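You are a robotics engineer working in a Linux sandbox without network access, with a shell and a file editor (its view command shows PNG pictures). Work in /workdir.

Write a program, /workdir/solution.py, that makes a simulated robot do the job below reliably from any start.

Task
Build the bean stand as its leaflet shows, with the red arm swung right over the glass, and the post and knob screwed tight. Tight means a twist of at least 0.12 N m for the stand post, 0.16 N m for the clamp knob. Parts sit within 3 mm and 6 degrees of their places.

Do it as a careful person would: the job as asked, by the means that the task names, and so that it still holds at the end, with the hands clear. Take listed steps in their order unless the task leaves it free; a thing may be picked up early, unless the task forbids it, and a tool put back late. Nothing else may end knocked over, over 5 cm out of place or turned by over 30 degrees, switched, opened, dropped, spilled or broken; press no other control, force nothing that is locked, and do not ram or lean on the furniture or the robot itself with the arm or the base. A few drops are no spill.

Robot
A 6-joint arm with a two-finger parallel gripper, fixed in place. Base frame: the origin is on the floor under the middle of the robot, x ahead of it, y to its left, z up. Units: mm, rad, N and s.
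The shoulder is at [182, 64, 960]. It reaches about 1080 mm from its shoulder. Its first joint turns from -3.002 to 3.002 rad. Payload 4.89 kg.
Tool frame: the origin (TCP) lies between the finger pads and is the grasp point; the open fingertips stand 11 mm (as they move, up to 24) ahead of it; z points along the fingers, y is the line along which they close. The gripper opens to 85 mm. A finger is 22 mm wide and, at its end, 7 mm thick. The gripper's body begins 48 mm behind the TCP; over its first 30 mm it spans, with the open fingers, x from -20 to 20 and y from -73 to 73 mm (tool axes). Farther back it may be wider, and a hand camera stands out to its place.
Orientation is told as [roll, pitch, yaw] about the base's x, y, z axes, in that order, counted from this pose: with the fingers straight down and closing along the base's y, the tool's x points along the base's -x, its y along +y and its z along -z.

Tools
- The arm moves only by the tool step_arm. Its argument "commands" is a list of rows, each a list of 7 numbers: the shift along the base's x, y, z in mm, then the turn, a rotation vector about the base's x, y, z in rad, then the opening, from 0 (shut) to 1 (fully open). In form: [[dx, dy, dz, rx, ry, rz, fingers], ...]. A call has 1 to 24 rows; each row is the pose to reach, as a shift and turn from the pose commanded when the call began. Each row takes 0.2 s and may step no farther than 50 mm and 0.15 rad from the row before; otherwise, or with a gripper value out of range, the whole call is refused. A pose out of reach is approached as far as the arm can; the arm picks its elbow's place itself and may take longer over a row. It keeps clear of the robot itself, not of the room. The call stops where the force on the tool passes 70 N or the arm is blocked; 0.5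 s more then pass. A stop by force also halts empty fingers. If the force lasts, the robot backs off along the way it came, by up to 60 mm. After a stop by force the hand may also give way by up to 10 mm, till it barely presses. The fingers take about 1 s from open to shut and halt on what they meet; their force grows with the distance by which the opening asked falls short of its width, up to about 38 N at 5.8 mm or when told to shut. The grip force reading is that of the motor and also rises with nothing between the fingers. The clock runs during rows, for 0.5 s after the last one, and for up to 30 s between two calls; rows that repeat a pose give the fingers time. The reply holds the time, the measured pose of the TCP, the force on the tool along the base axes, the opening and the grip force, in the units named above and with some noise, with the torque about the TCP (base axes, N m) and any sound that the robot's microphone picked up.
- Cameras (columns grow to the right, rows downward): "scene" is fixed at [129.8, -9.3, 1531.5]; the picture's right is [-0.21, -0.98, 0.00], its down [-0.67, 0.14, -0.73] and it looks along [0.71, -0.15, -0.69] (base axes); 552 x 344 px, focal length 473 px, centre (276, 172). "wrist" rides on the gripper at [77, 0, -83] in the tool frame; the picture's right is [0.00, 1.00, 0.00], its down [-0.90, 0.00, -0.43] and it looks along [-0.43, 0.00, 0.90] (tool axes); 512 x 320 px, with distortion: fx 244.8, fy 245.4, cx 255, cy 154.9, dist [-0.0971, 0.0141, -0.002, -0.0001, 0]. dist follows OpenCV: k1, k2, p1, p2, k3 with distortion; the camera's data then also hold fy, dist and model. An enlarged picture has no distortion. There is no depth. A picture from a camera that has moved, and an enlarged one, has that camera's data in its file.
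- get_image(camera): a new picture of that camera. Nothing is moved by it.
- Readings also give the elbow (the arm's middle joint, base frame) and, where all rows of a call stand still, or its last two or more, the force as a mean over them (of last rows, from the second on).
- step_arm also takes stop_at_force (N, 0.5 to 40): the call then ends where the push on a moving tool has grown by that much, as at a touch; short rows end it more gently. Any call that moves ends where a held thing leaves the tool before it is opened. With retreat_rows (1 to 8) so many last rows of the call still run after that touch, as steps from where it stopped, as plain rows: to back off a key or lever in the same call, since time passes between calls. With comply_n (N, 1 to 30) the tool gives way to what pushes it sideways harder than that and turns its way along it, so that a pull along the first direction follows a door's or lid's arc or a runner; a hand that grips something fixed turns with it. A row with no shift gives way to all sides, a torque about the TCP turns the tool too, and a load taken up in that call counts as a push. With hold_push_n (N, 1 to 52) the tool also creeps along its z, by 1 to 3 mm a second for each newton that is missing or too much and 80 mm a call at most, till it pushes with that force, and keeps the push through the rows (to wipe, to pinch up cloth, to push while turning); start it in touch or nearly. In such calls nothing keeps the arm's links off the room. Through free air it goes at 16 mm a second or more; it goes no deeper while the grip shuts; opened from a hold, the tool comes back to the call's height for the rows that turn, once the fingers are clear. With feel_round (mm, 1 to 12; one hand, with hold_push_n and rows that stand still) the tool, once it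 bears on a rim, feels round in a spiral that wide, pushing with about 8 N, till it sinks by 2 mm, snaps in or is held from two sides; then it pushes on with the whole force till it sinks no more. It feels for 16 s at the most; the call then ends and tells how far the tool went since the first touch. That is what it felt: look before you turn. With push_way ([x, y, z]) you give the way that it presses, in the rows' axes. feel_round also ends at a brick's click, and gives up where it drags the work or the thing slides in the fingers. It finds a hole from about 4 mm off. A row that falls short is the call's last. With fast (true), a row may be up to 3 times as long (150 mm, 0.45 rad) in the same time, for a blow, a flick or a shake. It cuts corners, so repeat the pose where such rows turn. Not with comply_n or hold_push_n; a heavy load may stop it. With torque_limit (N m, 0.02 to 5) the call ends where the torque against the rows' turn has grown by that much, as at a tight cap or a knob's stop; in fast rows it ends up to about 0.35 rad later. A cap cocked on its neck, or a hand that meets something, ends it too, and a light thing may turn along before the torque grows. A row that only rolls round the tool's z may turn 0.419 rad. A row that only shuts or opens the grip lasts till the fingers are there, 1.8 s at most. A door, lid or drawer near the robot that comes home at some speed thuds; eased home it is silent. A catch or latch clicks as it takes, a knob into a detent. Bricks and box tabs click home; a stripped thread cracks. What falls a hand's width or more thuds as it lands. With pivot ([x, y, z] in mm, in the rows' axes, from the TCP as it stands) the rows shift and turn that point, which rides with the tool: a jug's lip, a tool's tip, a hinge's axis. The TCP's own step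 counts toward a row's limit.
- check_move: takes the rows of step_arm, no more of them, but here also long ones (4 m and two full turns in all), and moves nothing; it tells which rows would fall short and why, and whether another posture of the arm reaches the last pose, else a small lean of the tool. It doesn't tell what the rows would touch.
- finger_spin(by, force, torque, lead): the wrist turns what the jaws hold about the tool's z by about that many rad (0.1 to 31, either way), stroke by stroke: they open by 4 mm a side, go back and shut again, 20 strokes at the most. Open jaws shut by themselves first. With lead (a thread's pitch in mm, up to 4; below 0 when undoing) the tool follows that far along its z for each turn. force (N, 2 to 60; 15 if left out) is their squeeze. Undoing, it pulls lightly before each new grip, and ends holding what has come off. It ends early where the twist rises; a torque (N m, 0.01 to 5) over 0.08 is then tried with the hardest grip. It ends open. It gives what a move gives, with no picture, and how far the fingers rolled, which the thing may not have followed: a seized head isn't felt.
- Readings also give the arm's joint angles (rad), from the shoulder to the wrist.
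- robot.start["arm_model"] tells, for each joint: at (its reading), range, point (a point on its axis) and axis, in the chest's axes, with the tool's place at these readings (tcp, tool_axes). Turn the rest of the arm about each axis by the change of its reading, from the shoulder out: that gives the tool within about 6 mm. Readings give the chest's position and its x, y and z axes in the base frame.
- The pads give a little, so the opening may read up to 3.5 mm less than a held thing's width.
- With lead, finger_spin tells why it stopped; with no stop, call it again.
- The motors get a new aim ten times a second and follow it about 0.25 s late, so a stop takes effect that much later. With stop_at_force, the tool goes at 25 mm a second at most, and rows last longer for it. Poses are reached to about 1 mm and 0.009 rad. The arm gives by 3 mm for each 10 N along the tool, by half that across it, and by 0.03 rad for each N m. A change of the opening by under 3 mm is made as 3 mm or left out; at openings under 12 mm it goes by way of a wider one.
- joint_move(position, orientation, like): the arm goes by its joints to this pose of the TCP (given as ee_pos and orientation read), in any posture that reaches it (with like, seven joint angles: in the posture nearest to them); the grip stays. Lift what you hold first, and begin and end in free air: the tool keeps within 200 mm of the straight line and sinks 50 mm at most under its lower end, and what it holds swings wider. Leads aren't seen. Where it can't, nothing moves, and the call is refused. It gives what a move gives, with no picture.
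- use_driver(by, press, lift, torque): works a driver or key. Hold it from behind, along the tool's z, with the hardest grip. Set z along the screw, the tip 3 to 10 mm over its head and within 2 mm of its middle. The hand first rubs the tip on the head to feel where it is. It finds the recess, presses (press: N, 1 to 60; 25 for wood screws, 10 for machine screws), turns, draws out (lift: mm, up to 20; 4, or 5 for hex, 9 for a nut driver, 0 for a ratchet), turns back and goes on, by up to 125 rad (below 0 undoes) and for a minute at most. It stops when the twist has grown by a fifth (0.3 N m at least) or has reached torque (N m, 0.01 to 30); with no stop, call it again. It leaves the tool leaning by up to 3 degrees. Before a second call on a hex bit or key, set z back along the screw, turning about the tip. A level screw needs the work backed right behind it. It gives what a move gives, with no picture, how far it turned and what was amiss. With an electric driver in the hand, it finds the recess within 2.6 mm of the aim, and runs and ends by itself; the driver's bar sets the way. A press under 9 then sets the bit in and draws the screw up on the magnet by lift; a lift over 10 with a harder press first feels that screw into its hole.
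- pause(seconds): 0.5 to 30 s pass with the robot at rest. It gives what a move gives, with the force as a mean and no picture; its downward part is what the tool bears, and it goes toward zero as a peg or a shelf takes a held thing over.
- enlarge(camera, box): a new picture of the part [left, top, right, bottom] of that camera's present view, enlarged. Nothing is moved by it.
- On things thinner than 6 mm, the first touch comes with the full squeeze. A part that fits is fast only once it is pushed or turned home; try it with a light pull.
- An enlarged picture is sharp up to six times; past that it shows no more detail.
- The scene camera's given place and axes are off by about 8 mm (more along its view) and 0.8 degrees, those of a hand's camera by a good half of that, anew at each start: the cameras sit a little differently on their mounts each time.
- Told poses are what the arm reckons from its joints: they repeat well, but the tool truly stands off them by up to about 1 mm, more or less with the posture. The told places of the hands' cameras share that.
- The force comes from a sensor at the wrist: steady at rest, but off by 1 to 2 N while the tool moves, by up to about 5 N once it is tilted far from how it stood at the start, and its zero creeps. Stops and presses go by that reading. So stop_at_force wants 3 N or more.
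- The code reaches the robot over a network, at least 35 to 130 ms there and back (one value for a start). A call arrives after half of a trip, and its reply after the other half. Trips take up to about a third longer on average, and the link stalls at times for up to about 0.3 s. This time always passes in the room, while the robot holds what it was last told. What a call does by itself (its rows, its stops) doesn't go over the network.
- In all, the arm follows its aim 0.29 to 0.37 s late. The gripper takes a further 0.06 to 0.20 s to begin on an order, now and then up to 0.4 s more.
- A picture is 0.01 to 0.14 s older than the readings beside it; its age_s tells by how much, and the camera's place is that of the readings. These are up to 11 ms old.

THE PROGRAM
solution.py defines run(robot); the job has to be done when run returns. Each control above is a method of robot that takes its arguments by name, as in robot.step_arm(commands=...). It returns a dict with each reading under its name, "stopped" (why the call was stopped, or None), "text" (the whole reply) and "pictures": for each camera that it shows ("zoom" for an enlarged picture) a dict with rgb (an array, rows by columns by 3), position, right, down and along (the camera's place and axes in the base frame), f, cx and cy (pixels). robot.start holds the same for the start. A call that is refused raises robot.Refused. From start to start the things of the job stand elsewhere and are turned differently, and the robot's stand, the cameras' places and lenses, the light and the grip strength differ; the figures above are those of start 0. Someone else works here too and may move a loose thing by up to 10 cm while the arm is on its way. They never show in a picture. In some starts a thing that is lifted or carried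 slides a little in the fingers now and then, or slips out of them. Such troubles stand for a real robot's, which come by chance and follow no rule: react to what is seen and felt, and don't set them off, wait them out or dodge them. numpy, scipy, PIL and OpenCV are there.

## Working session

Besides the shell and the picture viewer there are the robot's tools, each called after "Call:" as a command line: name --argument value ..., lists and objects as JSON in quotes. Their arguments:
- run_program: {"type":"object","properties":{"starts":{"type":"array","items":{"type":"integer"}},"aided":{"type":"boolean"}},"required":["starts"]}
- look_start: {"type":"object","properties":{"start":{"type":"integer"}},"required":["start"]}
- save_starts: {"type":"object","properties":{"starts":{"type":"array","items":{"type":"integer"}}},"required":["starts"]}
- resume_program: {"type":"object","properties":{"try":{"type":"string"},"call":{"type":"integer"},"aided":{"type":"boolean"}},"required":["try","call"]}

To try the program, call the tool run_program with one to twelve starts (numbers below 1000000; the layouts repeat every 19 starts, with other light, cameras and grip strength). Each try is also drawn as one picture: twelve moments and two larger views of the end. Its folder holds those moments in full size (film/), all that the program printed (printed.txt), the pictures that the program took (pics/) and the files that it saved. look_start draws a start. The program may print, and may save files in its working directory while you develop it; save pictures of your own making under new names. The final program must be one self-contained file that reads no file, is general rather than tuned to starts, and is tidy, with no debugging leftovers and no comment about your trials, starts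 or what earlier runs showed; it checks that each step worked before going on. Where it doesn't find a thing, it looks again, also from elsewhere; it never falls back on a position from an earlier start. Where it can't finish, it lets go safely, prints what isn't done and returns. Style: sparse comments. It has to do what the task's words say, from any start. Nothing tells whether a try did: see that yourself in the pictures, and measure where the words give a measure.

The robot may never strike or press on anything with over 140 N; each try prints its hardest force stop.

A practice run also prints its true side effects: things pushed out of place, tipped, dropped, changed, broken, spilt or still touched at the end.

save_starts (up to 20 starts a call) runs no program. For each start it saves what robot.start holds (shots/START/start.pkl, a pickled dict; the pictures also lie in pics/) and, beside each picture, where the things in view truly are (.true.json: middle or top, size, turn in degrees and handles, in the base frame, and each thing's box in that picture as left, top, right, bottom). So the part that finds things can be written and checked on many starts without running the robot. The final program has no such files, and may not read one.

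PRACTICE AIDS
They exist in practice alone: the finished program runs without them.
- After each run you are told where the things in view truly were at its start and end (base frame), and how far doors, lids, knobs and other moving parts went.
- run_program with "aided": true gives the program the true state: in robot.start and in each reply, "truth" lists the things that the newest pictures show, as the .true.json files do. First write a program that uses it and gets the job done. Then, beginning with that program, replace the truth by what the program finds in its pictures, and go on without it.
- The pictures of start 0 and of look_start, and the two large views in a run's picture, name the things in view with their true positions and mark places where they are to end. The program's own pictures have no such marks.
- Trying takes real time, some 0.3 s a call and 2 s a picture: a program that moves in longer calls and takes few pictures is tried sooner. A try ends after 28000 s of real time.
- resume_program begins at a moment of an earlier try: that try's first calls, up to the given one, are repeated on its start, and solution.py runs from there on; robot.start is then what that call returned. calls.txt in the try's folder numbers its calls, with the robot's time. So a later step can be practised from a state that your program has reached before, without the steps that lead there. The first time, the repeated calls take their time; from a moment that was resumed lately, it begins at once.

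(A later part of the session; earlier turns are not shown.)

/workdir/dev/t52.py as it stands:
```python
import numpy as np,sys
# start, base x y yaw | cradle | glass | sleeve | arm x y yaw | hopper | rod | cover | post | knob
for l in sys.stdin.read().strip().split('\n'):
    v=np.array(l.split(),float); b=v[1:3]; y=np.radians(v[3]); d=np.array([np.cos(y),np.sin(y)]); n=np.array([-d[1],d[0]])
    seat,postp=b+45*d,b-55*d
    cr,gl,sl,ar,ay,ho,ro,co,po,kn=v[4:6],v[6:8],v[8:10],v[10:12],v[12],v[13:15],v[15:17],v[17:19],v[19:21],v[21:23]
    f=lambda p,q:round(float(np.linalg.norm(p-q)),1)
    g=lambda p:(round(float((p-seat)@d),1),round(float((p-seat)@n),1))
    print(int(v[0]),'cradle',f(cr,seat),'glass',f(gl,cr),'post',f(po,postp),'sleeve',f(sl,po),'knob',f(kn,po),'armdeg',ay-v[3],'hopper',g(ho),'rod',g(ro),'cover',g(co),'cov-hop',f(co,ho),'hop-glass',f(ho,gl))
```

Call:
run_program --starts '[40013,40014,40015,40016,40017,40018,40019,51001,62003,73007,84011,95017]'

```text
start 40013: the program ran to its end; ended at 1187 s after 573 calls; force stops 0; side effects: none; picture: runs/073_start40013/film.png
truly, at the start (base frame, mm): stand base middle [772.0, 174.0, 741.0], turned -50.0 degrees; glass cradle middle [967.0, -45.0, 742.0], turned -66.0 degrees; measuring glass middle [844.0, -8.0, 763.0], turned -57.0 degrees; spacer sleeve middle [792.0, -58.0, 745.0], turned -141.0 degrees; swing arm middle [647.0, 89.0, 741.0], turned 113.0 degrees; bean hopper middle [645.0, 338.0, 772.0], turned -102.0 degrees; stopper rod middle [578.0, 211.0, 806.0], turned -45.0 degrees; hopper cover middle [711.0, -116.0, 742.0], turned 44.0 degrees; stand post middle [537.0, 170.0, 800.0], turned -45.0 degrees; clamp knob middle [578.0, 19.0, 741.0], turned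 -128.0 degrees; fuse box middle [884.0, -205.0, 739.0], turned 39.0 degrees
truly, at the end (base frame, mm): stand base middle [772.0, 174.0, 741.0], turned -50.0 degrees; glass cradle middle [802.0, 140.0, 756.0], turned -99.0 degrees; measuring glass middle [802.0, 141.0, 781.0], turned -47.0 degrees; spacer sleeve middle [737.0, 216.0, 830.0], turned -98.0 degrees; swing arm middle [771.0, 176.0, 854.0], turned -49.0 degrees; bean hopper middle [802.0, 141.0, 868.0], turned -164.0 degrees; stopper rod middle [802.0, 141.0, 900.0], turned -53.0 degrees; hopper cover middle [803.0, 141.0, 917.0], turned 67.0 degrees; stand post middle [736.0, 216.0, 810.0], turned -57.0 degrees; clamp knob middle [736.0, 216.0, 878.0], turned -110.0 degrees; bean stand leaflet middle [921.0, 281.0, 863.0], turned -45.0 degrees
truly, parts that move: brown mailer left inner wall turns from 90 (shut) to 0 (open) degrees: 0 at the start, 0 to 0 on the way, 0 at the end; brown mailer left wall top turns from 90 (shut) to 0 (open) degrees: 0 at the start, 0 to 0 on the way, 0 at the end; brown mailer left outer wall turns from 90 (shut) to 0 (open) degrees: -0 at the start, -0 to -0 on the way, -0 at the end; brown mailer left front ear turns from 90 (shut) to 0 (open) degrees: -0 at the start, -0 to -0 on the way, -0 at the end; brown mailer left back ear turns from 90 (shut) to 0 (open) degrees: 0 at the start, 0 to 0 on the way, 0 at the end; brown mailer left lid wing turns from 90 (shut) to 0 (open) degrees: 0 at the start, 0 to 0 on the way, 0 at the end
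Trouble: the hopper is not where it was expected.
The bean stand is built.

start 40014: the program ran to its end; ended at 1054 s after 529 calls; force stops 0; side effects: none; picture: runs/073_start40014/film.png
truly, at the start (base frame, mm): stand base middle [928.0, 89.0, 741.0], turned -51.0 degrees; glass cradle middle [988.0, -206.0, 742.0], turned -1.0 degrees; measuring glass middle [1019.0, -63.0, 763.0], turned -11.0 degrees; spacer sleeve middle [940.0, -95.0, 745.0], turned 146.0 degrees; swing arm middle [806.0, 40.0, 741.0], turned -70.0 degrees; bean hopper middle [641.0, 1.0, 772.0], turned -46.0 degrees; stopper rod middle [720.0, 140.0, 806.0], turned -45.0 degrees; hopper cover middle [759.0, -117.0, 742.0], turned -127.0 degrees; stand post middle [679.0, 99.0, 800.0], turned -45.0 degrees; clamp knob middle [690.0, -80.0, 741.0], turned -118.0 degrees; yellow bulb adapter middle [463.0, 350.0, 777.0], turned -45.0 degrees; dome night light middle [407.0, 293.0, 773.0], turned -45.0 degrees; blue bulb middle [524.0, 289.0, 772.0], turned -45.0 degrees; red bulb middle [467.0, 233.0, 772.0], turned -45.0 degrees; green bulb adapter middle [585.0, 228.0, 777.0], turned -45.0 degrees; blue bulb adapter middle [528.0, 172.0, 777.0], turned -45.0 degrees
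truly, at the end (base frame, mm): stand base middle [928.0, 89.0, 741.0], turned -51.0 degrees; glass cradle middle [956.0, 55.0, 756.0], turned 37.0 degrees; measuring glass middle [956.0, 55.0, 781.0], turned -4.0 degrees; spacer sleeve middle [894.0, 132.0, 830.0], turned 142.0 degrees; swing arm middle [927.0, 91.0, 854.0], turned -51.0 degrees; bean hopper middle [956.0, 54.0, 868.0], turned -39.0 degrees; stopper rod middle [956.0, 53.0, 900.0], turned -51.0 degrees; hopper cover middle [956.0, 53.0, 917.0], turned -112.0 degrees; stand post middle [893.0, 132.0, 810.0], turned -63.0 degrees; clamp knob middle [893.0, 132.0, 878.0], turned -102.0 degrees; bean stand leaflet middle [1056.0, 215.0, 863.0], turned -45.0 degrees
truly, parts that move: brown mailer left inner wall turns from 90 (shut) to 0 (open) degrees: 0 at the start, 0 to 0 on the way, 0 at the end; brown mailer left wall top turns from 90 (shut) to 0 (open) degrees: 0 at the start, 0 to 0 on the way, 0 at the end; brown mailer left outer wall turns from 90 (shut) to 0 (open) degrees: -0 at the start, -0 to -0 on the way, -0 at the end; brown mailer left front ear turns from 90 (shut) to 0 (open) degrees: -0 at the start, -0 to -0 on the way, -0 at the end
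The bean stand is built.

start 40015: the program ran to its end; ended at 1013 s after 514 calls; force stops 0; side effects: none; picture: runs/073_start40015/film.png
truly, at the start (base frame, mm): stand base middle [796.0, 103.0, 741.0], turned -57.0 degrees; glass cradle middle [967.0, -42.0, 742.0], turned 51.0 degrees; measuring glass middle [856.0, -104.0, 763.0], turned -6.0 degrees; spacer sleeve middle [685.0, 327.0, 745.0], turned -40.0 degrees; swing arm middle [744.0, -8.0, 741.0], turned -43.0 degrees; bean hopper middle [609.0, 39.0, 772.0], turned 7.0 degrees; stopper rod middle [614.0, 175.0, 806.0], turned -45.0 degrees; hopper cover middle [782.0, -162.0, 742.0], turned 143.0 degrees; stand post middle [573.0, 134.0, 800.0], turned -45.0 degrees; clamp knob middle [703.0, -85.0, 741.0], turned -122.0 degrees; blue bulb adapter middle [422.0, 207.0, 777.0], turned -45.0 degrees; fuse box middle [919.0, -240.0, 739.0], turned 39.0 degrees
truly, at the end (base frame, mm): stand base middle [796.0, 103.0, 741.0], turned -57.0 degrees; glass cradle middle [821.0, 65.0, 756.0], turned 56.0 degrees; measuring glass middle [821.0, 66.0, 781.0], turned 6.0 degrees; spacer sleeve middle [766.0, 149.0, 830.0], turned -72.0 degrees; swing arm middle [795.0, 105.0, 854.0], turned -57.0 degrees; bean hopper middle [821.0, 66.0, 868.0], turned 11.0 degrees; stopper rod middle [822.0, 65.0, 900.0], turned -55.0 degrees; hopper cover middle [822.0, 65.0, 916.0], turned 161.0 degrees; stand post middle [766.0, 149.0, 810.0], turned -59.0 degrees; clamp knob middle [766.0, 149.0, 878.0], turned -104.0 degrees; bean stand leaflet middle [952.0, 239.0, 863.0], turned -45.0 degrees; lens box middle [986.0, -173.0, 739.0], turned 43.0 degrees
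truly, parts that move: brown mailer left inner wall turns from 90 (shut) to 0 (open) degrees: 0 at the start, 0 to 0 on the way, 0 at the end; brown mailer left wall top turns from 90 (shut) to 0 (open) degrees: 0 at the start, 0 to 0 on the way, 0 at the end; brown mailer left back ear turns from 90 (shut) to 0 (open) degrees: 0 at the start, 0 to 0 on the way, 0 at the end; brown mailer left outer wall turns from 90 (shut) to 0 (open) degrees: -0 at the start, -0 to -0 on the way, -0 at the end
The bean stand is built.

start 40016: the program ran to its end; ended at 1085 s after 518 calls; force stops 0; side effects: none; picture: runs/073_start40016/film.png
truly, at the start (base frame, mm): stand base middle [869.0, -2.0, 741.0], turned -50.0 degrees; glass cradle middle [999.0, -150.0, 742.0], turned -169.0 degrees; measuring glass middle [842.0, -130.0, 763.0], turned 124.0 degrees; spacer sleeve middle [724.0, 14.0, 745.0], turned -174.0 degrees; swing arm middle [683.0, -67.0, 741.0], turned -45.0 degrees; bean hopper middle [666.0, 215.0, 772.0], turned -55.0 degrees; stopper rod middle [649.0, 69.0, 806.0], turned -45.0 degrees; hopper cover middle [877.0, -272.0, 742.0], turned 2.0 degrees; stand post middle [608.0, 28.0, 800.0], turned -45.0 degrees; clamp knob middle [725.0, -210.0, 741.0], turned 147.0 degrees
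truly, at the end (base frame, mm): stand base middle [869.0, -2.0, 741.0], turned -49.0 degrees; glass cradle middle [899.0, -36.0, 756.0], turned -104.0 degrees; measuring glass middle [899.0, -37.0, 781.0], turned 133.0 degrees; spacer sleeve middle [833.0, 40.0, 830.0], turned 27.0 degrees; swing arm middle [868.0, 0.0, 854.0], turned -49.0 degrees; bean hopper middle [899.0, -36.0, 868.0], turned -38.0 degrees; stopper rod middle [900.0, -36.0, 900.0], turned -50.0 degrees; hopper cover middle [900.0, -36.0, 917.0], turned 22.0 degrees; stand post middle [833.0, 40.0, 810.0], turned -60.0 degrees; clamp knob middle [833.0, 40.0, 878.0], turned 177.0 degrees; bean stand leaflet middle [959.0, 162.0, 863.0], turned -45.0 degrees; lens box middle [1022.0, -279.0, 739.0], turned 43.0 degrees
truly, parts that move: brown mailer left inner wall turns from 90 (shut) to 0 (open) degrees: 0 at the start, 0 to 0 on the way, 0 at the end; brown mailer left wall top turns from 90 (shut) to 0 (open) degrees: 0 at the start, 0 to 0 on the way, 0 at the end; brown mailer left back ear turns from 90 (shut) to 0 (open) degrees: 0 at the start, 0 to 0 on the way, 0 at the end; brown mailer left outer wall turns from 90 (shut) to 0 (open) degrees: -0 at the start, -0 to -0 on the way, -0 at the end; brown mailer left front ear turns from 90 (shut) to 0 (open) degrees: -0 at the start, -0 to -0 on the way, -0 at the end
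Trouble: the part slipped out of the fingers.
The bean stand is built.

start 40017: the program ran to its end; ended at 959 s after 473 calls; force stops 0; side effects: none; picture: runs/073_start40017/film.png
truly, at the start (base frame, mm): stand base middle [770.0, 41.0, 741.0], turned -36.0 degrees; glass cradle middle [894.0, -58.0, 742.0], turned 134.0 degrees; measuring glass middle [904.0, -204.0, 763.0], turned -97.0 degrees; spacer sleeve middle [559.0, -82.0, 745.0], turned -108.0 degrees; swing arm middle [692.0, -104.0, 741.0], turned 57.0 degrees; bean hopper middle [642.0, -24.0, 772.0], turned 124.0 degrees; stopper rod middle [578.0, 69.0, 806.0], turned -45.0 degrees; hopper cover middle [769.0, -267.0, 742.0], turned 42.0 degrees; stand post middle [537.0, 28.0, 800.0], turned -45.0 degrees; clamp knob middle [619.0, -199.0, 741.0], turned -161.0 degrees
truly, at the end (base frame, mm): stand base middle [770.0, 41.0, 741.0], turned -36.0 degrees; glass cradle middle [807.0, 14.0, 756.0], turned 137.0 degrees; measuring glass middle [806.0, 14.0, 781.0], turned -84.0 degrees; spacer sleeve middle [725.0, 73.0, 830.0], turned -7.0 degrees; swing arm middle [769.0, 42.0, 854.0], turned -36.0 degrees; bean hopper middle [807.0, 15.0, 868.0], turned 131.0 degrees; stopper rod middle [808.0, 14.0, 900.0], turned -46.0 degrees; hopper cover middle [809.0, 14.0, 916.0], turned 63.0 degrees; stand post middle [726.0, 73.0, 810.0], turned -67.0 degrees; clamp knob middle [726.0, 73.0, 878.0], turned -127.0 degrees; bean stand leaflet middle [926.0, 134.0, 863.0], turned -45.0 degrees
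truly, parts that move: brown mailer left inner wall turns from 90 (shut) to 0 (open) degrees: 0 at the start, 0 to 0 on the way, 0 at the end; brown mailer left lid wing turns from 90 (shut) to 0 (open) degrees: 0 at the start, 0 to 0 on the way, 0 at the end; brown mailer left wall top turns from 90 (shut) to 0 (open) degrees: 0 at the start, 0 to 0 on the way, 0 at the end; brown mailer left outer wall turns from 90 (shut) to 0 (open) degrees: -0 at the start, -0 to -0 on the way, -0 at the end; brown mailer left back ear turns from 90 (shut) to 0 (open) degrees: 0 at the start, 0 to 0 on the way, 0 at the end; brown mailer left front ear turns from 90 (shut) to 0 (open) degrees: -0 at the start, -0 to -0 on the way, -0 at the end; brown mailer front wall turns from 90 (shut) to 0 (open) degrees: 0 at the start, 0 to 0 on the way, 0 at the end
The bean stand is built.

start 40018: the program ran to its end; ended at 966 s after 486 calls; force stops 0; side effects: none; picture: runs/073_start40018/film.png
truly, at the start (base frame, mm): stand base middle [791.0, 67.0, 741.0], turned -38.0 degrees; glass cradle middle [999.0, -140.0, 742.0], turned 173.0 degrees; measuring glass middle [951.0, -38.0, 763.0], turned -58.0 degrees; spacer sleeve middle [734.0, -44.0, 745.0], turned -5.0 degrees; swing arm middle [626.0, 12.0, 741.0], turned -59.0 degrees; bean hopper middle [506.0, 15.0, 772.0], turned 123.0 degrees; stopper rod middle [578.0, 140.0, 806.0], turned -45.0 degrees; hopper cover middle [783.0, -104.0, 742.0], turned 111.0 degrees; stand post middle [537.0, 99.0, 800.0], turned -45.0 degrees; clamp knob middle [687.0, -127.0, 741.0], turned -26.0 degrees
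truly, at the end (base frame, mm): stand base middle [791.0, 67.0, 741.0], turned -38.0 degrees; glass cradle middle [827.0, 39.0, 756.0], turned 122.0 degrees; measuring glass middle [827.0, 39.0, 781.0], turned -77.0 degrees; spacer sleeve middle [747.0, 101.0, 830.0], turned 70.0 degrees; swing arm middle [789.0, 68.0, 854.0], turned -38.0 degrees; bean hopper middle [827.0, 38.0, 868.0], turned 132.0 degrees; stopper rod middle [827.0, 38.0, 900.0], turned -52.0 degrees; hopper cover middle [828.0, 38.0, 917.0], turned 123.0 degrees; stand post middle [747.0, 101.0, 810.0], turned -74.0 degrees; clamp knob middle [747.0, 101.0, 878.0], turned -5.0 degrees; bean stand leaflet middle [898.0, 228.0, 863.0], turned -45.0 degrees; lens box middle [951.0, -209.0, 739.0], turned 43.0 degrees
truly, parts that move: brown mailer left inner wall turns from 90 (shut) to 0 (open) degrees: 0 at the start, 0 to 0 on the way, 0 at the end; brown mailer left wall top turns from 90 (shut) to 0 (open) degrees: 0 at the start, 0 to 0 on the way, 0 at the end; brown mailer left outer wall turns from 90 (shut) to 0 (open) degrees: -0 at the start, -0 to -0 on the way, -0 at the end; brown mailer left back ear turns from 90 (shut) to 0 (open) degrees: 0 at the start, 0 to 0 on the way, 0 at the end; brown mailer left front ear turns from 90 (shut) to 0 (open) degrees: -0 at the start, -0 to -0 on the way, -0 at the end; brown mailer left lid wing turns from 90 (shut) to 0 (open) degrees: 0 at the start, 0 to 0 on the way, 0 at the end
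The bean stand is built.

start 40019: the program ran to its end; ended at 989 s after 489 calls; force stops 0; side effects: none; picture: runs/073_start40019/film.png
truly, at the start (base frame, mm): stand base middle [843.0, 71.0, 741.0], turned -45.0 degrees; glass cradle middle [853.0, -135.0, 742.0], turned 78.0 degrees; measuring glass middle [923.0, -64.0, 763.0], turned 12.0 degrees; spacer sleeve middle [690.0, 62.0, 745.0], turned -139.0 degrees; swing arm middle [761.0, -46.0, 741.0], turned 158.0 degrees; bean hopper middle [613.0, 197.0, 772.0], turned 104.0 degrees; stopper rod middle [649.0, 140.0, 806.0], turned -45.0 degrees; hopper cover middle [697.0, -142.0, 742.0], turned -74.0 degrees; stand post middle [608.0, 99.0, 800.0], turned -45.0 degrees; clamp knob middle [631.0, -2.0, 741.0], turned 69.0 degrees; blue bulb adapter middle [458.0, 172.0, 777.0], turned -45.0 degrees; green bulb adapter middle [514.0, 228.0, 777.0], turned -45.0 degrees; red bulb middle [397.0, 233.0, 772.0], turned -45.0 degrees; blue bulb middle [453.0, 289.0, 772.0], turned -45.0 degrees
truly, at the end (base frame, mm): stand base middle [842.0, 71.0, 741.0], turned -45.0 degrees; glass cradle middle [875.0, 39.0, 756.0], turned 157.0 degrees; measuring glass middle [874.0, 40.0, 781.0], turned 19.0 degrees; spacer sleeve middle [804.0, 110.0, 830.0], turned 100.0 degrees; swing arm middle [841.0, 72.0, 854.0], turned -45.0 degrees; bean hopper middle [874.0, 39.0, 868.0], turned 120.0 degrees; stopper rod middle [875.0, 39.0, 900.0], turned -52.0 degrees; hopper cover middle [875.0, 38.0, 917.0], turned -57.0 degrees; stand post middle [804.0, 110.0, 810.0], turned -65.0 degrees; clamp knob middle [804.0, 110.0, 878.0], turned 101.0 degrees; bean stand leaflet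 middle [938.0, 228.0, 863.0], turned -43.0 degrees; lens box middle [1022.0, -209.0, 739.0], turned 43.0 degrees
truly, parts that move: brown mailer left inner wall turns from 90 (shut) to 0 (open) degrees: 0 at the start, 0 to 0 on the way, 0 at the end; brown mailer left wall top turns from 90 (shut) to 0 (open) degrees: 0 at the start, 0 to 0 on the way, 0 at the end; brown mailer left front ear turns from 90 (shut) to 0 (open) degrees: -0 at the start, -0 to -0 on the way, -0 at the end; brown mailer left outer wall turns from 90 (shut) to 0 (open) degrees: -0 at the start, -0 to -0 on the way, -0 at the end; brown mailer left back ear turns from 90 (shut) to 0 (open) degrees: 0 at the start, 0 to 0 on the way, 0 at the end
The bean stand is built.

start 51001: the program ran to its end; ended at 1030 s after 579 calls; force stops 0; side effects: none; picture: runs/073_start51001/film.png
truly, at the start (base frame, mm): stand base middle [843.0, 71.0, 741.0], turned -45.0 degrees; glass cradle middle [853.0, -135.0, 742.0], turned 78.0 degrees; measuring glass middle [923.0, -64.0, 763.0], turned 12.0 degrees; spacer sleeve middle [690.0, 62.0, 745.0], turned -139.0 degrees; swing arm middle [761.0, -46.0, 741.0], turned 158.0 degrees; bean hopper middle [613.0, 197.0, 772.0], turned 104.0 degrees; stopper rod middle [649.0, 140.0, 806.0], turned -45.0 degrees; hopper cover middle [697.0, -142.0, 742.0], turned -74.0 degrees; stand post middle [608.0, 99.0, 800.0], turned -45.0 degrees; clamp knob middle [631.0, -2.0, 741.0], turned 69.0 degrees; blue bulb adapter middle [458.0, 172.0, 777.0], turned -45.0 degrees
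truly, at the end (base frame, mm): stand base middle [842.0, 71.0, 741.0], turned -45.0 degrees; glass cradle middle [873.0, 39.0, 756.0], turned 158.0 degrees; measuring glass middle [873.0, 38.0, 781.0], turned 19.0 degrees; spacer sleeve middle [803.0, 110.0, 830.0], turned -121.0 degrees; swing arm middle [841.0, 72.0, 854.0], turned -46.0 degrees; bean hopper middle [873.0, 38.0, 868.0], turned 113.0 degrees; stopper rod middle [874.0, 38.0, 900.0], turned -52.0 degrees; hopper cover middle [874.0, 38.0, 917.0], turned -57.0 degrees; stand post middle [803.0, 110.0, 810.0], turned -65.0 degrees; clamp knob middle [804.0, 110.0, 878.0], turned 106.0 degrees; bean stand leaflet middle [938.0, 228.0, 863.0], turned -43.0 degrees; lens box middle [1022.0, -209.0, 739.0], turned 43.0 degrees
truly, parts that move: brown mailer left inner wall turns from 90 (shut) to 0 (open) degrees: 0 at the start, 0 to 0 on the way, 0 at the end; brown mailer left outer wall turns from 90 (shut) to 0 (open) degrees: -0 at the start, -0 to -0 on the way, -0 at the end; brown mailer left front ear turns from 90 (shut) to 0 (open) degrees: -0 at the start, -0 to -0 on the way, -0 at the end; brown mailer left back ear turns from 90 (shut) to 0 (open) degrees: 0 at the start, 0 to 0 on the way, 0 at the end; brown mailer left wall top turns from 90 (shut) to 0 (open) degrees: 0 at the start, 0 to 0 on the way, 0 at the end
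The bean stand is built.

start 62003: the program ran to its end; ended at 1222 s after 696 calls; force stops 0; side effects: none; picture: runs/073_start62003/film.png
truly, at the start (base frame, mm): stand base middle [842.0, 159.0, 741.0], turned 130.0 degrees; glass cradle middle [936.0, -121.0, 742.0], turned -36.0 degrees; measuring glass middle [925.0, 10.0, 763.0], turned -95.0 degrees; spacer sleeve middle [510.0, 173.0, 745.0], turned 163.0 degrees; swing arm middle [728.0, 90.0, 741.0], turned -38.0 degrees; bean hopper middle [700.0, 262.0, 778.0], turned -45.0 degrees; stopper rod middle [649.0, 211.0, 806.0], turned -45.0 degrees; hopper cover middle [791.0, -56.0, 742.0], turned -44.0 degrees; stand post middle [608.0, 170.0, 800.0], turned -45.0 degrees; clamp knob middle [638.0, 27.0, 741.0], turned -6.0 degrees
truly, at the end (base frame, mm): stand base middle [842.0, 159.0, 741.0], turned 130.0 degrees; glass cradle middle [813.0, 192.0, 756.0], turned 7.0 degrees; measuring glass middle [813.0, 191.0, 781.0], turned -82.0 degrees; spacer sleeve middle [877.0, 116.0, 830.0], turned -167.0 degrees; swing arm middle [842.0, 157.0, 854.0], turned 130.0 degrees; bean hopper middle [812.0, 192.0, 868.0], turned -51.0 degrees; stopper rod middle [812.0, 192.0, 900.0], turned -48.0 degrees; hopper cover middle [812.0, 193.0, 917.0], turned -54.0 degrees; stand post middle [877.0, 116.0, 810.0], turned -72.0 degrees; clamp knob middle [877.0, 117.0, 878.0], turned 2.0 degrees; bean stand leaflet middle [1008.0, 241.0, 863.0], turned -46.0 degrees; green bulb adapter middle [514.0, 299.0, 777.0], turned -45.0 degrees
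truly, parts that move: brown mailer left inner wall turns from 90 (shut) to 0 (open) degrees: 0 at the start, 0 to 0 on the way, 0 at the end; brown mailer left wall top turns from 90 (shut) to 0 (open) degrees: 0 at the start, 0 to 0 on the way, 0 at the end; brown mailer left outer wall turns from 90 (shut) to 0 (open) degrees: -0 at the start, -0 to -0 on the way, -0 at the end; brown mailer left front ear turns from 90 (shut) to 0 (open) degrees: -0 at the start, -0 to -0 on the way, -0 at the end; brown mailer left back ear turns from 90 (shut) to 0 (open) degrees: 0 at the start, 0 to 0 on the way, 0 at the end
The bean stand is built.

start 73007: the program ran to its end; ended at 985 s after 505 calls; force stops 0; side effects: none; picture: runs/073_start73007/film.png
truly, at the start (base frame, mm): stand base middle [860.0, 6.0, 741.0], turned 149.0 degrees; glass cradle middle [933.0, -220.0, 742.0], turned -63.0 degrees; measuring glass middle [796.0, -135.0, 763.0], turned -117.0 degrees; spacer sleeve middle [716.0, -164.0, 745.0], turned 88.0 degrees; swing arm middle [679.0, -61.0, 741.0], turned 14.0 degrees; bean hopper middle [521.0, 60.0, 772.0], turned -93.0 degrees; stopper rod middle [649.0, 69.0, 806.0], turned -45.0 degrees; hopper cover middle [1047.0, -192.0, 742.0], turned -67.0 degrees; stand post middle [608.0, 28.0, 800.0], turned -45.0 degrees; clamp knob middle [735.0, -227.0, 741.0], turned 132.0 degrees; green bulb adapter middle [514.0, 158.0, 777.0], turned -45.0 degrees; blue bulb adapter middle [457.0, 101.0, 777.0], turned -45.0 degrees; blue bulb middle [453.0, 218.0, 772.0], turned -45.0 degrees; red bulb middle [397.0, 162.0, 772.0], turned -45.0 degrees; yellow bulb adapter middle [392.0, 279.0, 777.0], turned -45.0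 degrees; dome night light middle [336.0, 223.0, 773.0], turned -45.0 degrees
truly, at the end (base frame, mm): stand base middle [860.0, 6.0, 741.0], turned 149.0 degrees; glass cradle middle [822.0, 28.0, 756.0], turned -4.0 degrees; measuring glass middle [821.0, 28.0, 781.0], turned -105.0 degrees; spacer sleeve middle [907.0, -23.0, 830.0], turned 117.0 degrees; swing arm middle [862.0, 5.0, 854.0], turned 149.0 degrees; bean hopper middle [821.0, 29.0, 868.0], turned -54.0 degrees; stopper rod middle [821.0, 29.0, 900.0], turned -47.0 degrees; hopper cover middle [820.0, 29.0, 917.0], turned -64.0 degrees; stand post middle [907.0, -22.0, 810.0], turned -82.0 degrees; clamp knob middle [907.0, -22.0, 878.0], turned 153.0 degrees; bean stand leaflet middle [970.0, 158.0, 863.0], turned -45.0 degrees; green bulb adapter middle [514.0, 158.0, 777.0], turned -45.0 degrees
truly, parts that move: brown mailer left inner wall turns from 90 (shut) to 0 (open) degrees: 0 at the start, 0 to 0 on the way, 0 at the end; brown mailer left wall top turns from 90 (shut) to 0 (open) degrees: 0 at the start, 0 to 0 on the way, 0 at the end; brown mailer left front ear turns from 90 (shut) to 0 (open) degrees: -0 at the start, -0 to -0 on the way, -0 at the end; brown mailer left outer wall turns from 90 (shut) to 0 (open) degrees: -0 at the start, -0 to -0 on the way, -0 at the end; brown mailer left back ear turns from 90 (shut) to 0 (open) degrees: 0 at the start, 0 to 0 on the way, 0 at the end; brown mailer left lid wing turns from 90 (shut) to 0 (open) degrees: 0 at the start, 0 to 0 on the way, 0 at the end
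The bean stand is built.

start 84011: the program ran to its end; ended at 1047 s after 535 calls; force stops 0; side effects: none; picture: runs/073_start84011/film.png
truly, at the start (base frame, mm): stand base middle [903.0, 67.0, 741.0], turned -63.0 degrees; glass cradle middle [1070.0, -40.0, 742.0], turned 26.0 degrees; measuring glass middle [920.0, -193.0, 763.0], turned -80.0 degrees; spacer sleeve middle [624.0, 65.0, 745.0], turned -28.0 degrees; swing arm middle [795.0, -4.0, 741.0], turned -52.0 degrees; bean hopper middle [643.0, 173.0, 772.0], turned 52.0 degrees; stopper rod middle [720.0, 140.0, 806.0], turned -45.0 degrees; hopper cover middle [786.0, -119.0, 742.0], turned 149.0 degrees; stand post middle [679.0, 99.0, 800.0], turned -45.0 degrees; clamp knob middle [723.0, -70.0, 741.0], turned -39.0 degrees; yellow bulb adapter middle [463.0, 350.0, 777.0], turned -45.0 degrees; dome night light middle [407.0, 293.0, 773.0], turned -45.0 degrees; blue bulb middle [524.0, 289.0, 772.0], turned -45.0 degrees; red bulb middle [467.0, 233.0, 772.0], turned -45.0 degrees; green bulb adapter middle [585.0, 228.0, 777.0], turned -45.0 degrees; blue bulb adapter middle [528.0, 172.0, 777.0], turned -45.0 degrees
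truly, at the end (base frame, mm): stand base middle [902.0, 67.0, 741.0], turned -63.0 degrees; glass cradle middle [924.0, 26.0, 756.0], turned 35.0 degrees; measuring glass middle [924.0, 26.0, 781.0], turned -66.0 degrees; spacer sleeve middle [877.0, 116.0, 830.0], turned -73.0 degrees; swing arm middle [902.0, 68.0, 854.0], turned -63.0 degrees; bean hopper middle [924.0, 25.0, 868.0], turned 78.0 degrees; stopper rod middle [924.0, 24.0, 900.0], turned -53.0 degrees; hopper cover middle [924.0, 24.0, 917.0], turned 163.0 degrees; stand post middle [877.0, 116.0, 810.0], turned -53.0 degrees; clamp knob middle [877.0, 115.0, 878.0], turned -26.0 degrees; bean stand leaflet middle [1071.0, 200.0, 863.0], turned -46.0 degrees
truly, parts that move: brown mailer left inner wall turns from 90 (shut) to 0 (open) degrees: 0 at the start, 0 to 0 on the way, 0 at the end; brown mailer left lid wing turns from 90 (shut) to 0 (open) degrees: 0 at the start, 0 to 0 on the way, 0 at the end; brown mailer left wall top turns from 90 (shut) to 0 (open) degrees: 0 at the start, 0 to 0 on the way, 0 at the end; brown mailer left outer wall turns from 90 (shut) to 0 (open) degrees: -0 at the start, -0 to -0 on the way, -0 at the end; brown mailer left front ear turns from 90 (shut) to 0 (open) degrees: -0 at the start, -0 to -0 on the way, -0 at the end
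The bean stand is built.

start 95017: the program ran to its end; ended at 1020 s after 514 calls; force stops 0; side effects: none; picture: runs/073_start95017/film.png
truly, at the start (base frame, mm): stand base middle [760.0, 37.0, 741.0], turned -48.0 degrees; glass cradle middle [943.0, -64.0, 742.0], turned -149.0 degrees; measuring glass middle [883.0, -228.0, 763.0], turned 134.0 degrees; spacer sleeve middle [514.0, -15.0, 745.0], turned 120.0 degrees; swing arm middle [699.0, -78.0, 741.0], turned -36.0 degrees; bean hopper middle [665.0, 230.0, 772.0], turned 138.0 degrees; stopper rod middle [614.0, 105.0, 806.0], turned -45.0 degrees; hopper cover middle [818.0, -160.0, 742.0], turned -112.0 degrees; stand post middle [573.0, 64.0, 800.0], turned -45.0 degrees; clamp knob middle [797.0, -257.0, 741.0], turned 51.0 degrees
truly, at the end (base frame, mm): stand base middle [760.0, 37.0, 741.0], turned -48.0 degrees; glass cradle middle [789.0, 4.0, 756.0], turned -147.0 degrees; measuring glass middle [789.0, 4.0, 781.0], turned 148.0 degrees; spacer sleeve middle [723.0, 79.0, 830.0], turned 98.0 degrees; swing arm middle [758.0, 38.0, 854.0], turned -49.0 degrees; bean hopper middle [789.0, 3.0, 868.0], turned 114.0 degrees; stopper rod middle [790.0, 3.0, 900.0], turned -52.0 degrees; hopper cover middle [791.0, 2.0, 917.0], turned -98.0 degrees; stand post middle [723.0, 78.0, 810.0], turned -71.0 degrees; clamp knob middle [723.0, 78.0, 878.0], turned 82.0 degrees; bean stand leaflet middle [950.0, 179.0, 863.0], turned -45.0 degrees
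truly, parts that move: brown mailer left inner wall turns from 90 (shut) to 0 (open) degrees: 0 at the start, 0 to 0 on the way, 0 at the end; brown mailer left wall top turns from 90 (shut) to 0 (open) degrees: 0 at the start, 0 to 0 on the way, 0 at the end; brown mailer left outer wall turns from 90 (shut) to 0 (open) degrees: -0 at the start, -0 to -0 on the way, -0 at the end; brown mailer left lid wing turns from 90 (shut) to 0 (open) degrees: 0 at the start, 0 to 0 on the way, 0 at the end; brown mailer left back ear turns from 90 (shut) to 0 (open) degrees: 0 at the start, 0 to 0 on the way, 0 at the end; brown mailer left front ear turns from 90 (shut) to 0 (open) degrees: -0 at the start, -0 to -0 on the way, -0 at the end
Trouble: the cover is not where it was expected.
The bean stand is built.
```

```bash
cd /workdir && python3 dev/t52.py <<'E'
40013 772 174 -50 802 140 802 141 737 216 771 176 -49 802 141 802 141 803 141 736 216 736 216
40014 928 89 -51 956 55 956 55 894 132 927 91 -51 956 54 956 53 956 53 893 132 893 132
40015 796 103 -57 821 65 821 66 766 149 795 105 -57 821 66 822 65 822 65 766 149 766 149
40016 869 -2 -49 899 -36 899 -37 833 40 868 0 -49 899 -36 900 -36 900 -36 833 40 833 40
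40017 770 41 -36 807 14 806 14 725 73 769 42 -36 807 15 808 14 809 14 726 73 726 73
40018 791 67 -38 827 39 827 39 747 101 789 68 -38 827 38 827 38 828 38 747 101 747 101
40019 842 71 -45 875 39 874 40 804 110 841 72 -45 874 39 875 39 875 38 804 110 804 110
51001 842 71 -45 873 39 873 38 803 110 841 72 -46 873 38 874 38 874 38 803 110 804 110
62003 842 159 130 813 192 813 191 877 116 842 157 130 812 192 812 192 812 193 877 116 877 117
73007 860 6 149 822 28 821 28 907 -23 862 5 149 821 29 821 29 820 29 907 -22 907 -22
84011 902 67 -63 924 26 924 26 877 116 902 68 -63 924 25 924 24 924 24 877 116 877 115
95017 760 37 -48 789 4 789 4 723 79 758 38 -49 789 3 790 3 791 2 723 78 723 78
E
grep -n -B2 -A3 "step_arm" runs/073_start40016/calls.txt | head -0; ls runs/073_start40016/film
```

```text
40013 cradle 1.2 glass 1.0 post 0.7 sleeve 1.0 knob 0.0 armdeg 1.0 hopper (-0.4, 1.8) rod (-0.4, 1.8) cover (0.2, 2.5) cov-hop 1.0 hop-glass 0.0
40014 cradle 1.0 glass 0.0 post 0.5 sleeve 1.0 knob 0.0 armdeg 0.0 hopper (-0.2, -0.3) rod (0.6, -0.9) cover (0.6, -0.9) cov-hop 1.0 hop-glass 1.0
40015 cradle 0.6 glass 1.0 post 0.1 sleeve 0.0 knob 0.0 armdeg 0.0 hopper (-0.4, 0.8) rod (1.0, 1.1) cover (1.0, 1.1) cov-hop 1.4 hop-glass 0.0
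40016 cradle 0.5 glass 1.0 post 0.5 sleeve 0.0 knob 0.0 armdeg 0.0 hopper (0.3, 0.3) rod (1.0, 1.1) cover (1.0, 1.1) cov-hop 1.0 hop-glass 1.0
40017 cradle 0.8 glass 1.0 post 0.6 sleeve 1.0 knob 0.0 armdeg 0.0 hopper (0.2, 0.7) rod (1.6, 0.5) cover (2.4, 1.1) cov-hop 2.2 hop-glass 1.4
40018 cradle 0.6 glass 0.0 post 0.7 sleeve 0.0 knob 0.0 armdeg 0.0 hopper (1.2, -0.7) rod (1.2, -0.7) cover (2.0, -0.1) cov-hop 1.0 hop-glass 1.0
40019 cradle 1.2 glass 1.4 post 0.9 sleeve 0.0 knob 0.0 armdeg 0.0 hopper (0.3, -0.0) rod (1.0, 0.7) cover (1.7, -0.0) cov-hop 1.4 hop-glass 1.0
51001 cradle 0.8 glass 1.0 post 0.2 sleeve 0.0 knob 1.0 armdeg -1.0 hopper (0.3, -1.4) rod (1.0, -0.7) cover (1.0, -0.7) cov-hop 1.0 hop-glass 0.0
62003 cradle 1.5 glass 1.0 post 0.9 sleeve 0.0 knob 1.0 armdeg 0.0 hopper (-0.4, 1.8) rod (-0.4, 1.8) cover (0.3, 1.1) cov-hop 1.0 hop-glass 1.4
73007 cradle 1.3 glass 1.0 post 0.4 sleeve 1.0 knob 0.0 armdeg 0.0 hopper (0.3, 0.4) rod (0.3, 0.4) cover (1.1, 0.9) cov-hop 1.0 hop-glass 1.0
84011 cradle 1.8 glass 0.0 post 0.0 sleeve 0.0 knob 1.0 armdeg 0.0 hopper (2.4, 0.5) rod (3.3, 0.1) cover (3.3, 0.1) cov-hop 1.0 hop-glass 1.0
95017 cradle 1.2 glass 0.0 post 0.2 sleeve 1.0 knob 0.0 armdeg -1.0 hopper (-0.3, -1.2) rod (0.3, -0.5) cover (1.8, -0.4) cov-hop 2.2 hop-glass 1.0
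00_0s.png
01_23s.png
02_47s.png
03_105s.png
04_165s.png
05_240s.png
06_281s.png
07_396s.png
08_559s.png
09_715s.png
10_919s.png
11_1085s.png
```

View /workdir/runs/073_start40016/film.png

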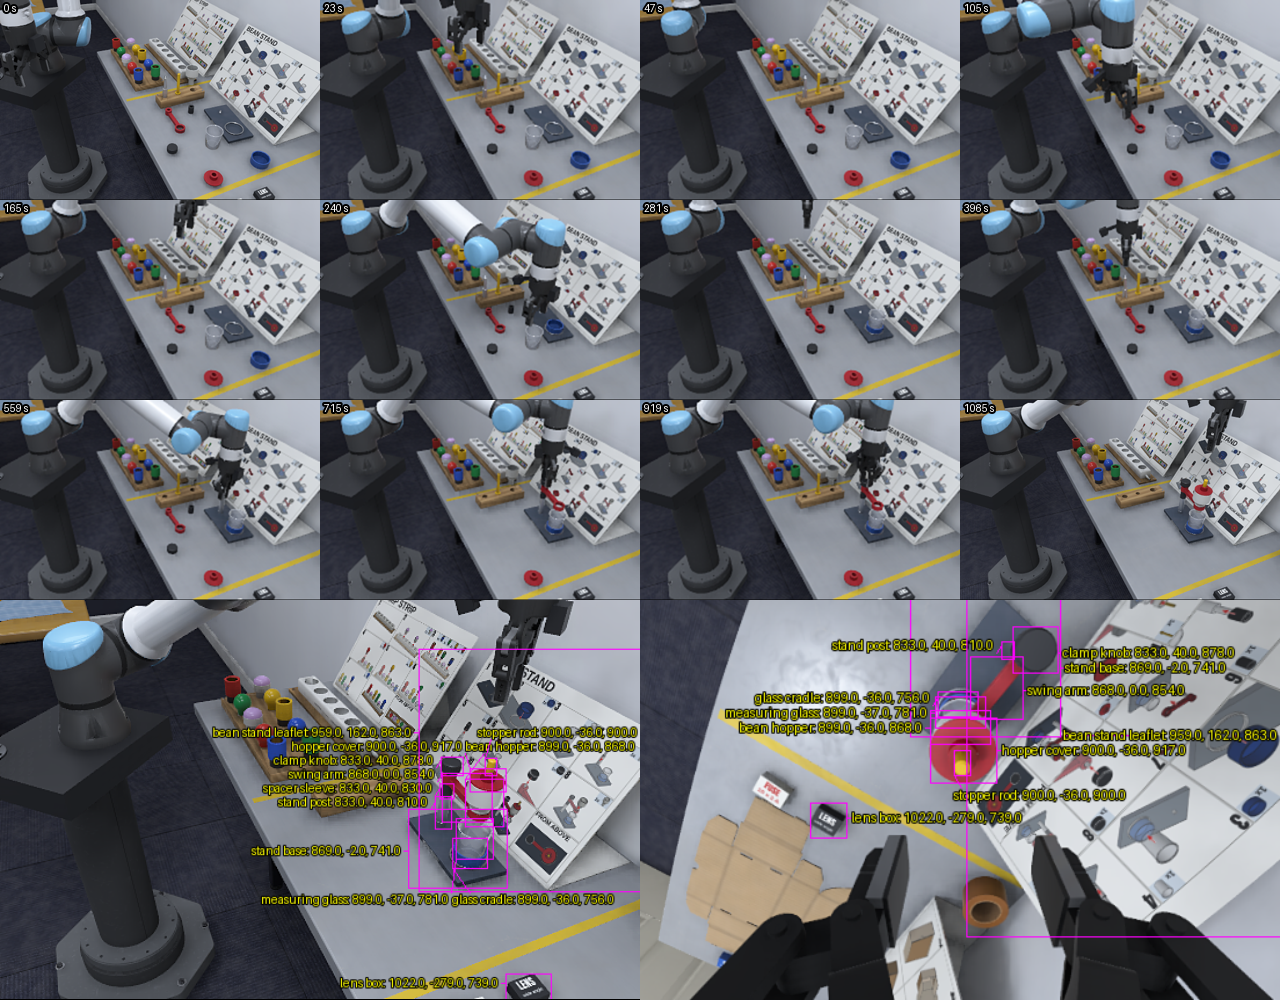

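```bash
cd /workdir && cmp solution.py v/final_e.py && sed -n 1,60p solution.py && grep -n "#" solution.py | cut -c1-170; grep -n -i "start [0-9]\|trial\|truth\|debug\|todo\|earlier run" solution.py
```

```text
"""Builds the bean stand: cradle, glass, post, sleeve, arm, knob, hopper, rod and cover."""
import zlib
from contextlib import suppress
from copy import copy
from dataclasses import dataclass, field
from functools import lru_cache, partial
from itertools import product

import cv2
import numpy as np
from scipy import ndimage
from scipy.spatial import ConvexHull, Delaunay, cKDTree
from scipy.spatial.transform import Rotation

UP = np.array([0.0, 0.0, 1.0])
FINGERS_DOWN = np.diag([-1.0, 1.0, -1.0])
FULL_OPENING = 85.0

# The wrist camera on its mount: place, and the picture's right, down and along, in tool axes.
LENS_AT = np.array([77.0, 0.0, -84.0])
LENS_AXES = np.array([[0.0, 1.0, 0.0], [-0.9028, 0.0, -0.43], [-0.43, 0.0, 0.9028]])


class Trouble(Exception):
    """A step did not work out."""


class NoWay(Trouble):
    """A part is out of reach, or hemmed in."""


class Unseen(Trouble):
    """A part is out of the camera's view."""


class Dropped(Trouble):
    """The held part has left the fingers."""


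def spin(rotvec):
    return Rotation.from_rotvec(rotvec).as_matrix()


def unit(v):
    return v / np.maximum(np.linalg.norm(v, axis=-1, keepdims=True), 1e-9)


def heading(angle):
    return np.array([np.cos(angle), np.sin(angle), 0.0])


def wrap(angle):
    return (angle + np.pi) % (2 * np.pi) - np.pi


def apart(a, b):
    """Horizontal distance."""
    return np.linalg.norm(np.asarray(a)[..., :2] - np.asarray(b)[..., :2], axis=-1)


19:# The wrist camera on its mount: place, and the picture's right, down and along, in tool axes.
115:# ---------------------------------------------------------------- shapes of the parts
257:SPAN = 100.0  # from the post's axis to the glass's
310:# ---------------------------------------------------------------- pictures
586:# ---------------------------------------------------------------- finding the parts
588:# Ranges of lightness, red over green and blue over green, as logarithms against the bench's colour.
619:    ONE, ZERO = 120, 64  # how the layers' values are kept as bytes
870:# ---------------------------------------------------------------- the arm and the room
875:    BULGE = np.vstack([circle(44, 0, 12), circle(31, -31, 8), -44 * UP])  # the lower half of a link's thickness
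1072:# ---------------------------------------------------------------- what stands where
1075:FOOT_HEIGHTS = {"hopper": [0.0, 6.0], "rod": [24.0, 0.0], "post": [3.0]}  # of the parts that may stand in the rack
1090:    seen: float  # the stretches of the part's outline that the pictures bear out
1091:    share: float  # of the whole outline
1112:    # ---- moving
1176:    # ---- looking
1272:    # ---- surveying
1490:# ---------------------------------------------------------------- the job
1494:    width: float  # between the pads
1495:    tips: float  # height of the fingertips over the part's foot
1496:    depth: float  # from the fingertips to the middle of the contact
1497:    x: float = 0.0  # along the part
1498:    shut: float = 0.0  # the opening asked for
1503:    on: str  # the part that takes it
1504:    x: float  # where along that part
1505:    height: float  # of its foot over that part's foot, when home
1506:    entry: float  # how far above home it first meets anything
1507:    turns: float = 0.0  # of its thread
1530:SLANTS = (0, 0.25, 0.5, 0.65, 0.8, 0.95, 1.1, -0.3, -0.6)  # of the hand, toward the top of a fallen part
1531:BRINK = 1.25  # a lean at which a flat part is set on its edge, to tip upright
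1533:# In the leaflet's order.
1543:PLAY = 0.8  # of the hopper and the rod in the arm's ring
1587:    # ---- planning
1739:    # ---- taking and putting down
1888:    # ---- putting in
1949:    # ---- screwing
2002:    # ---- swinging the arm
2056:    # ---- the whole
```

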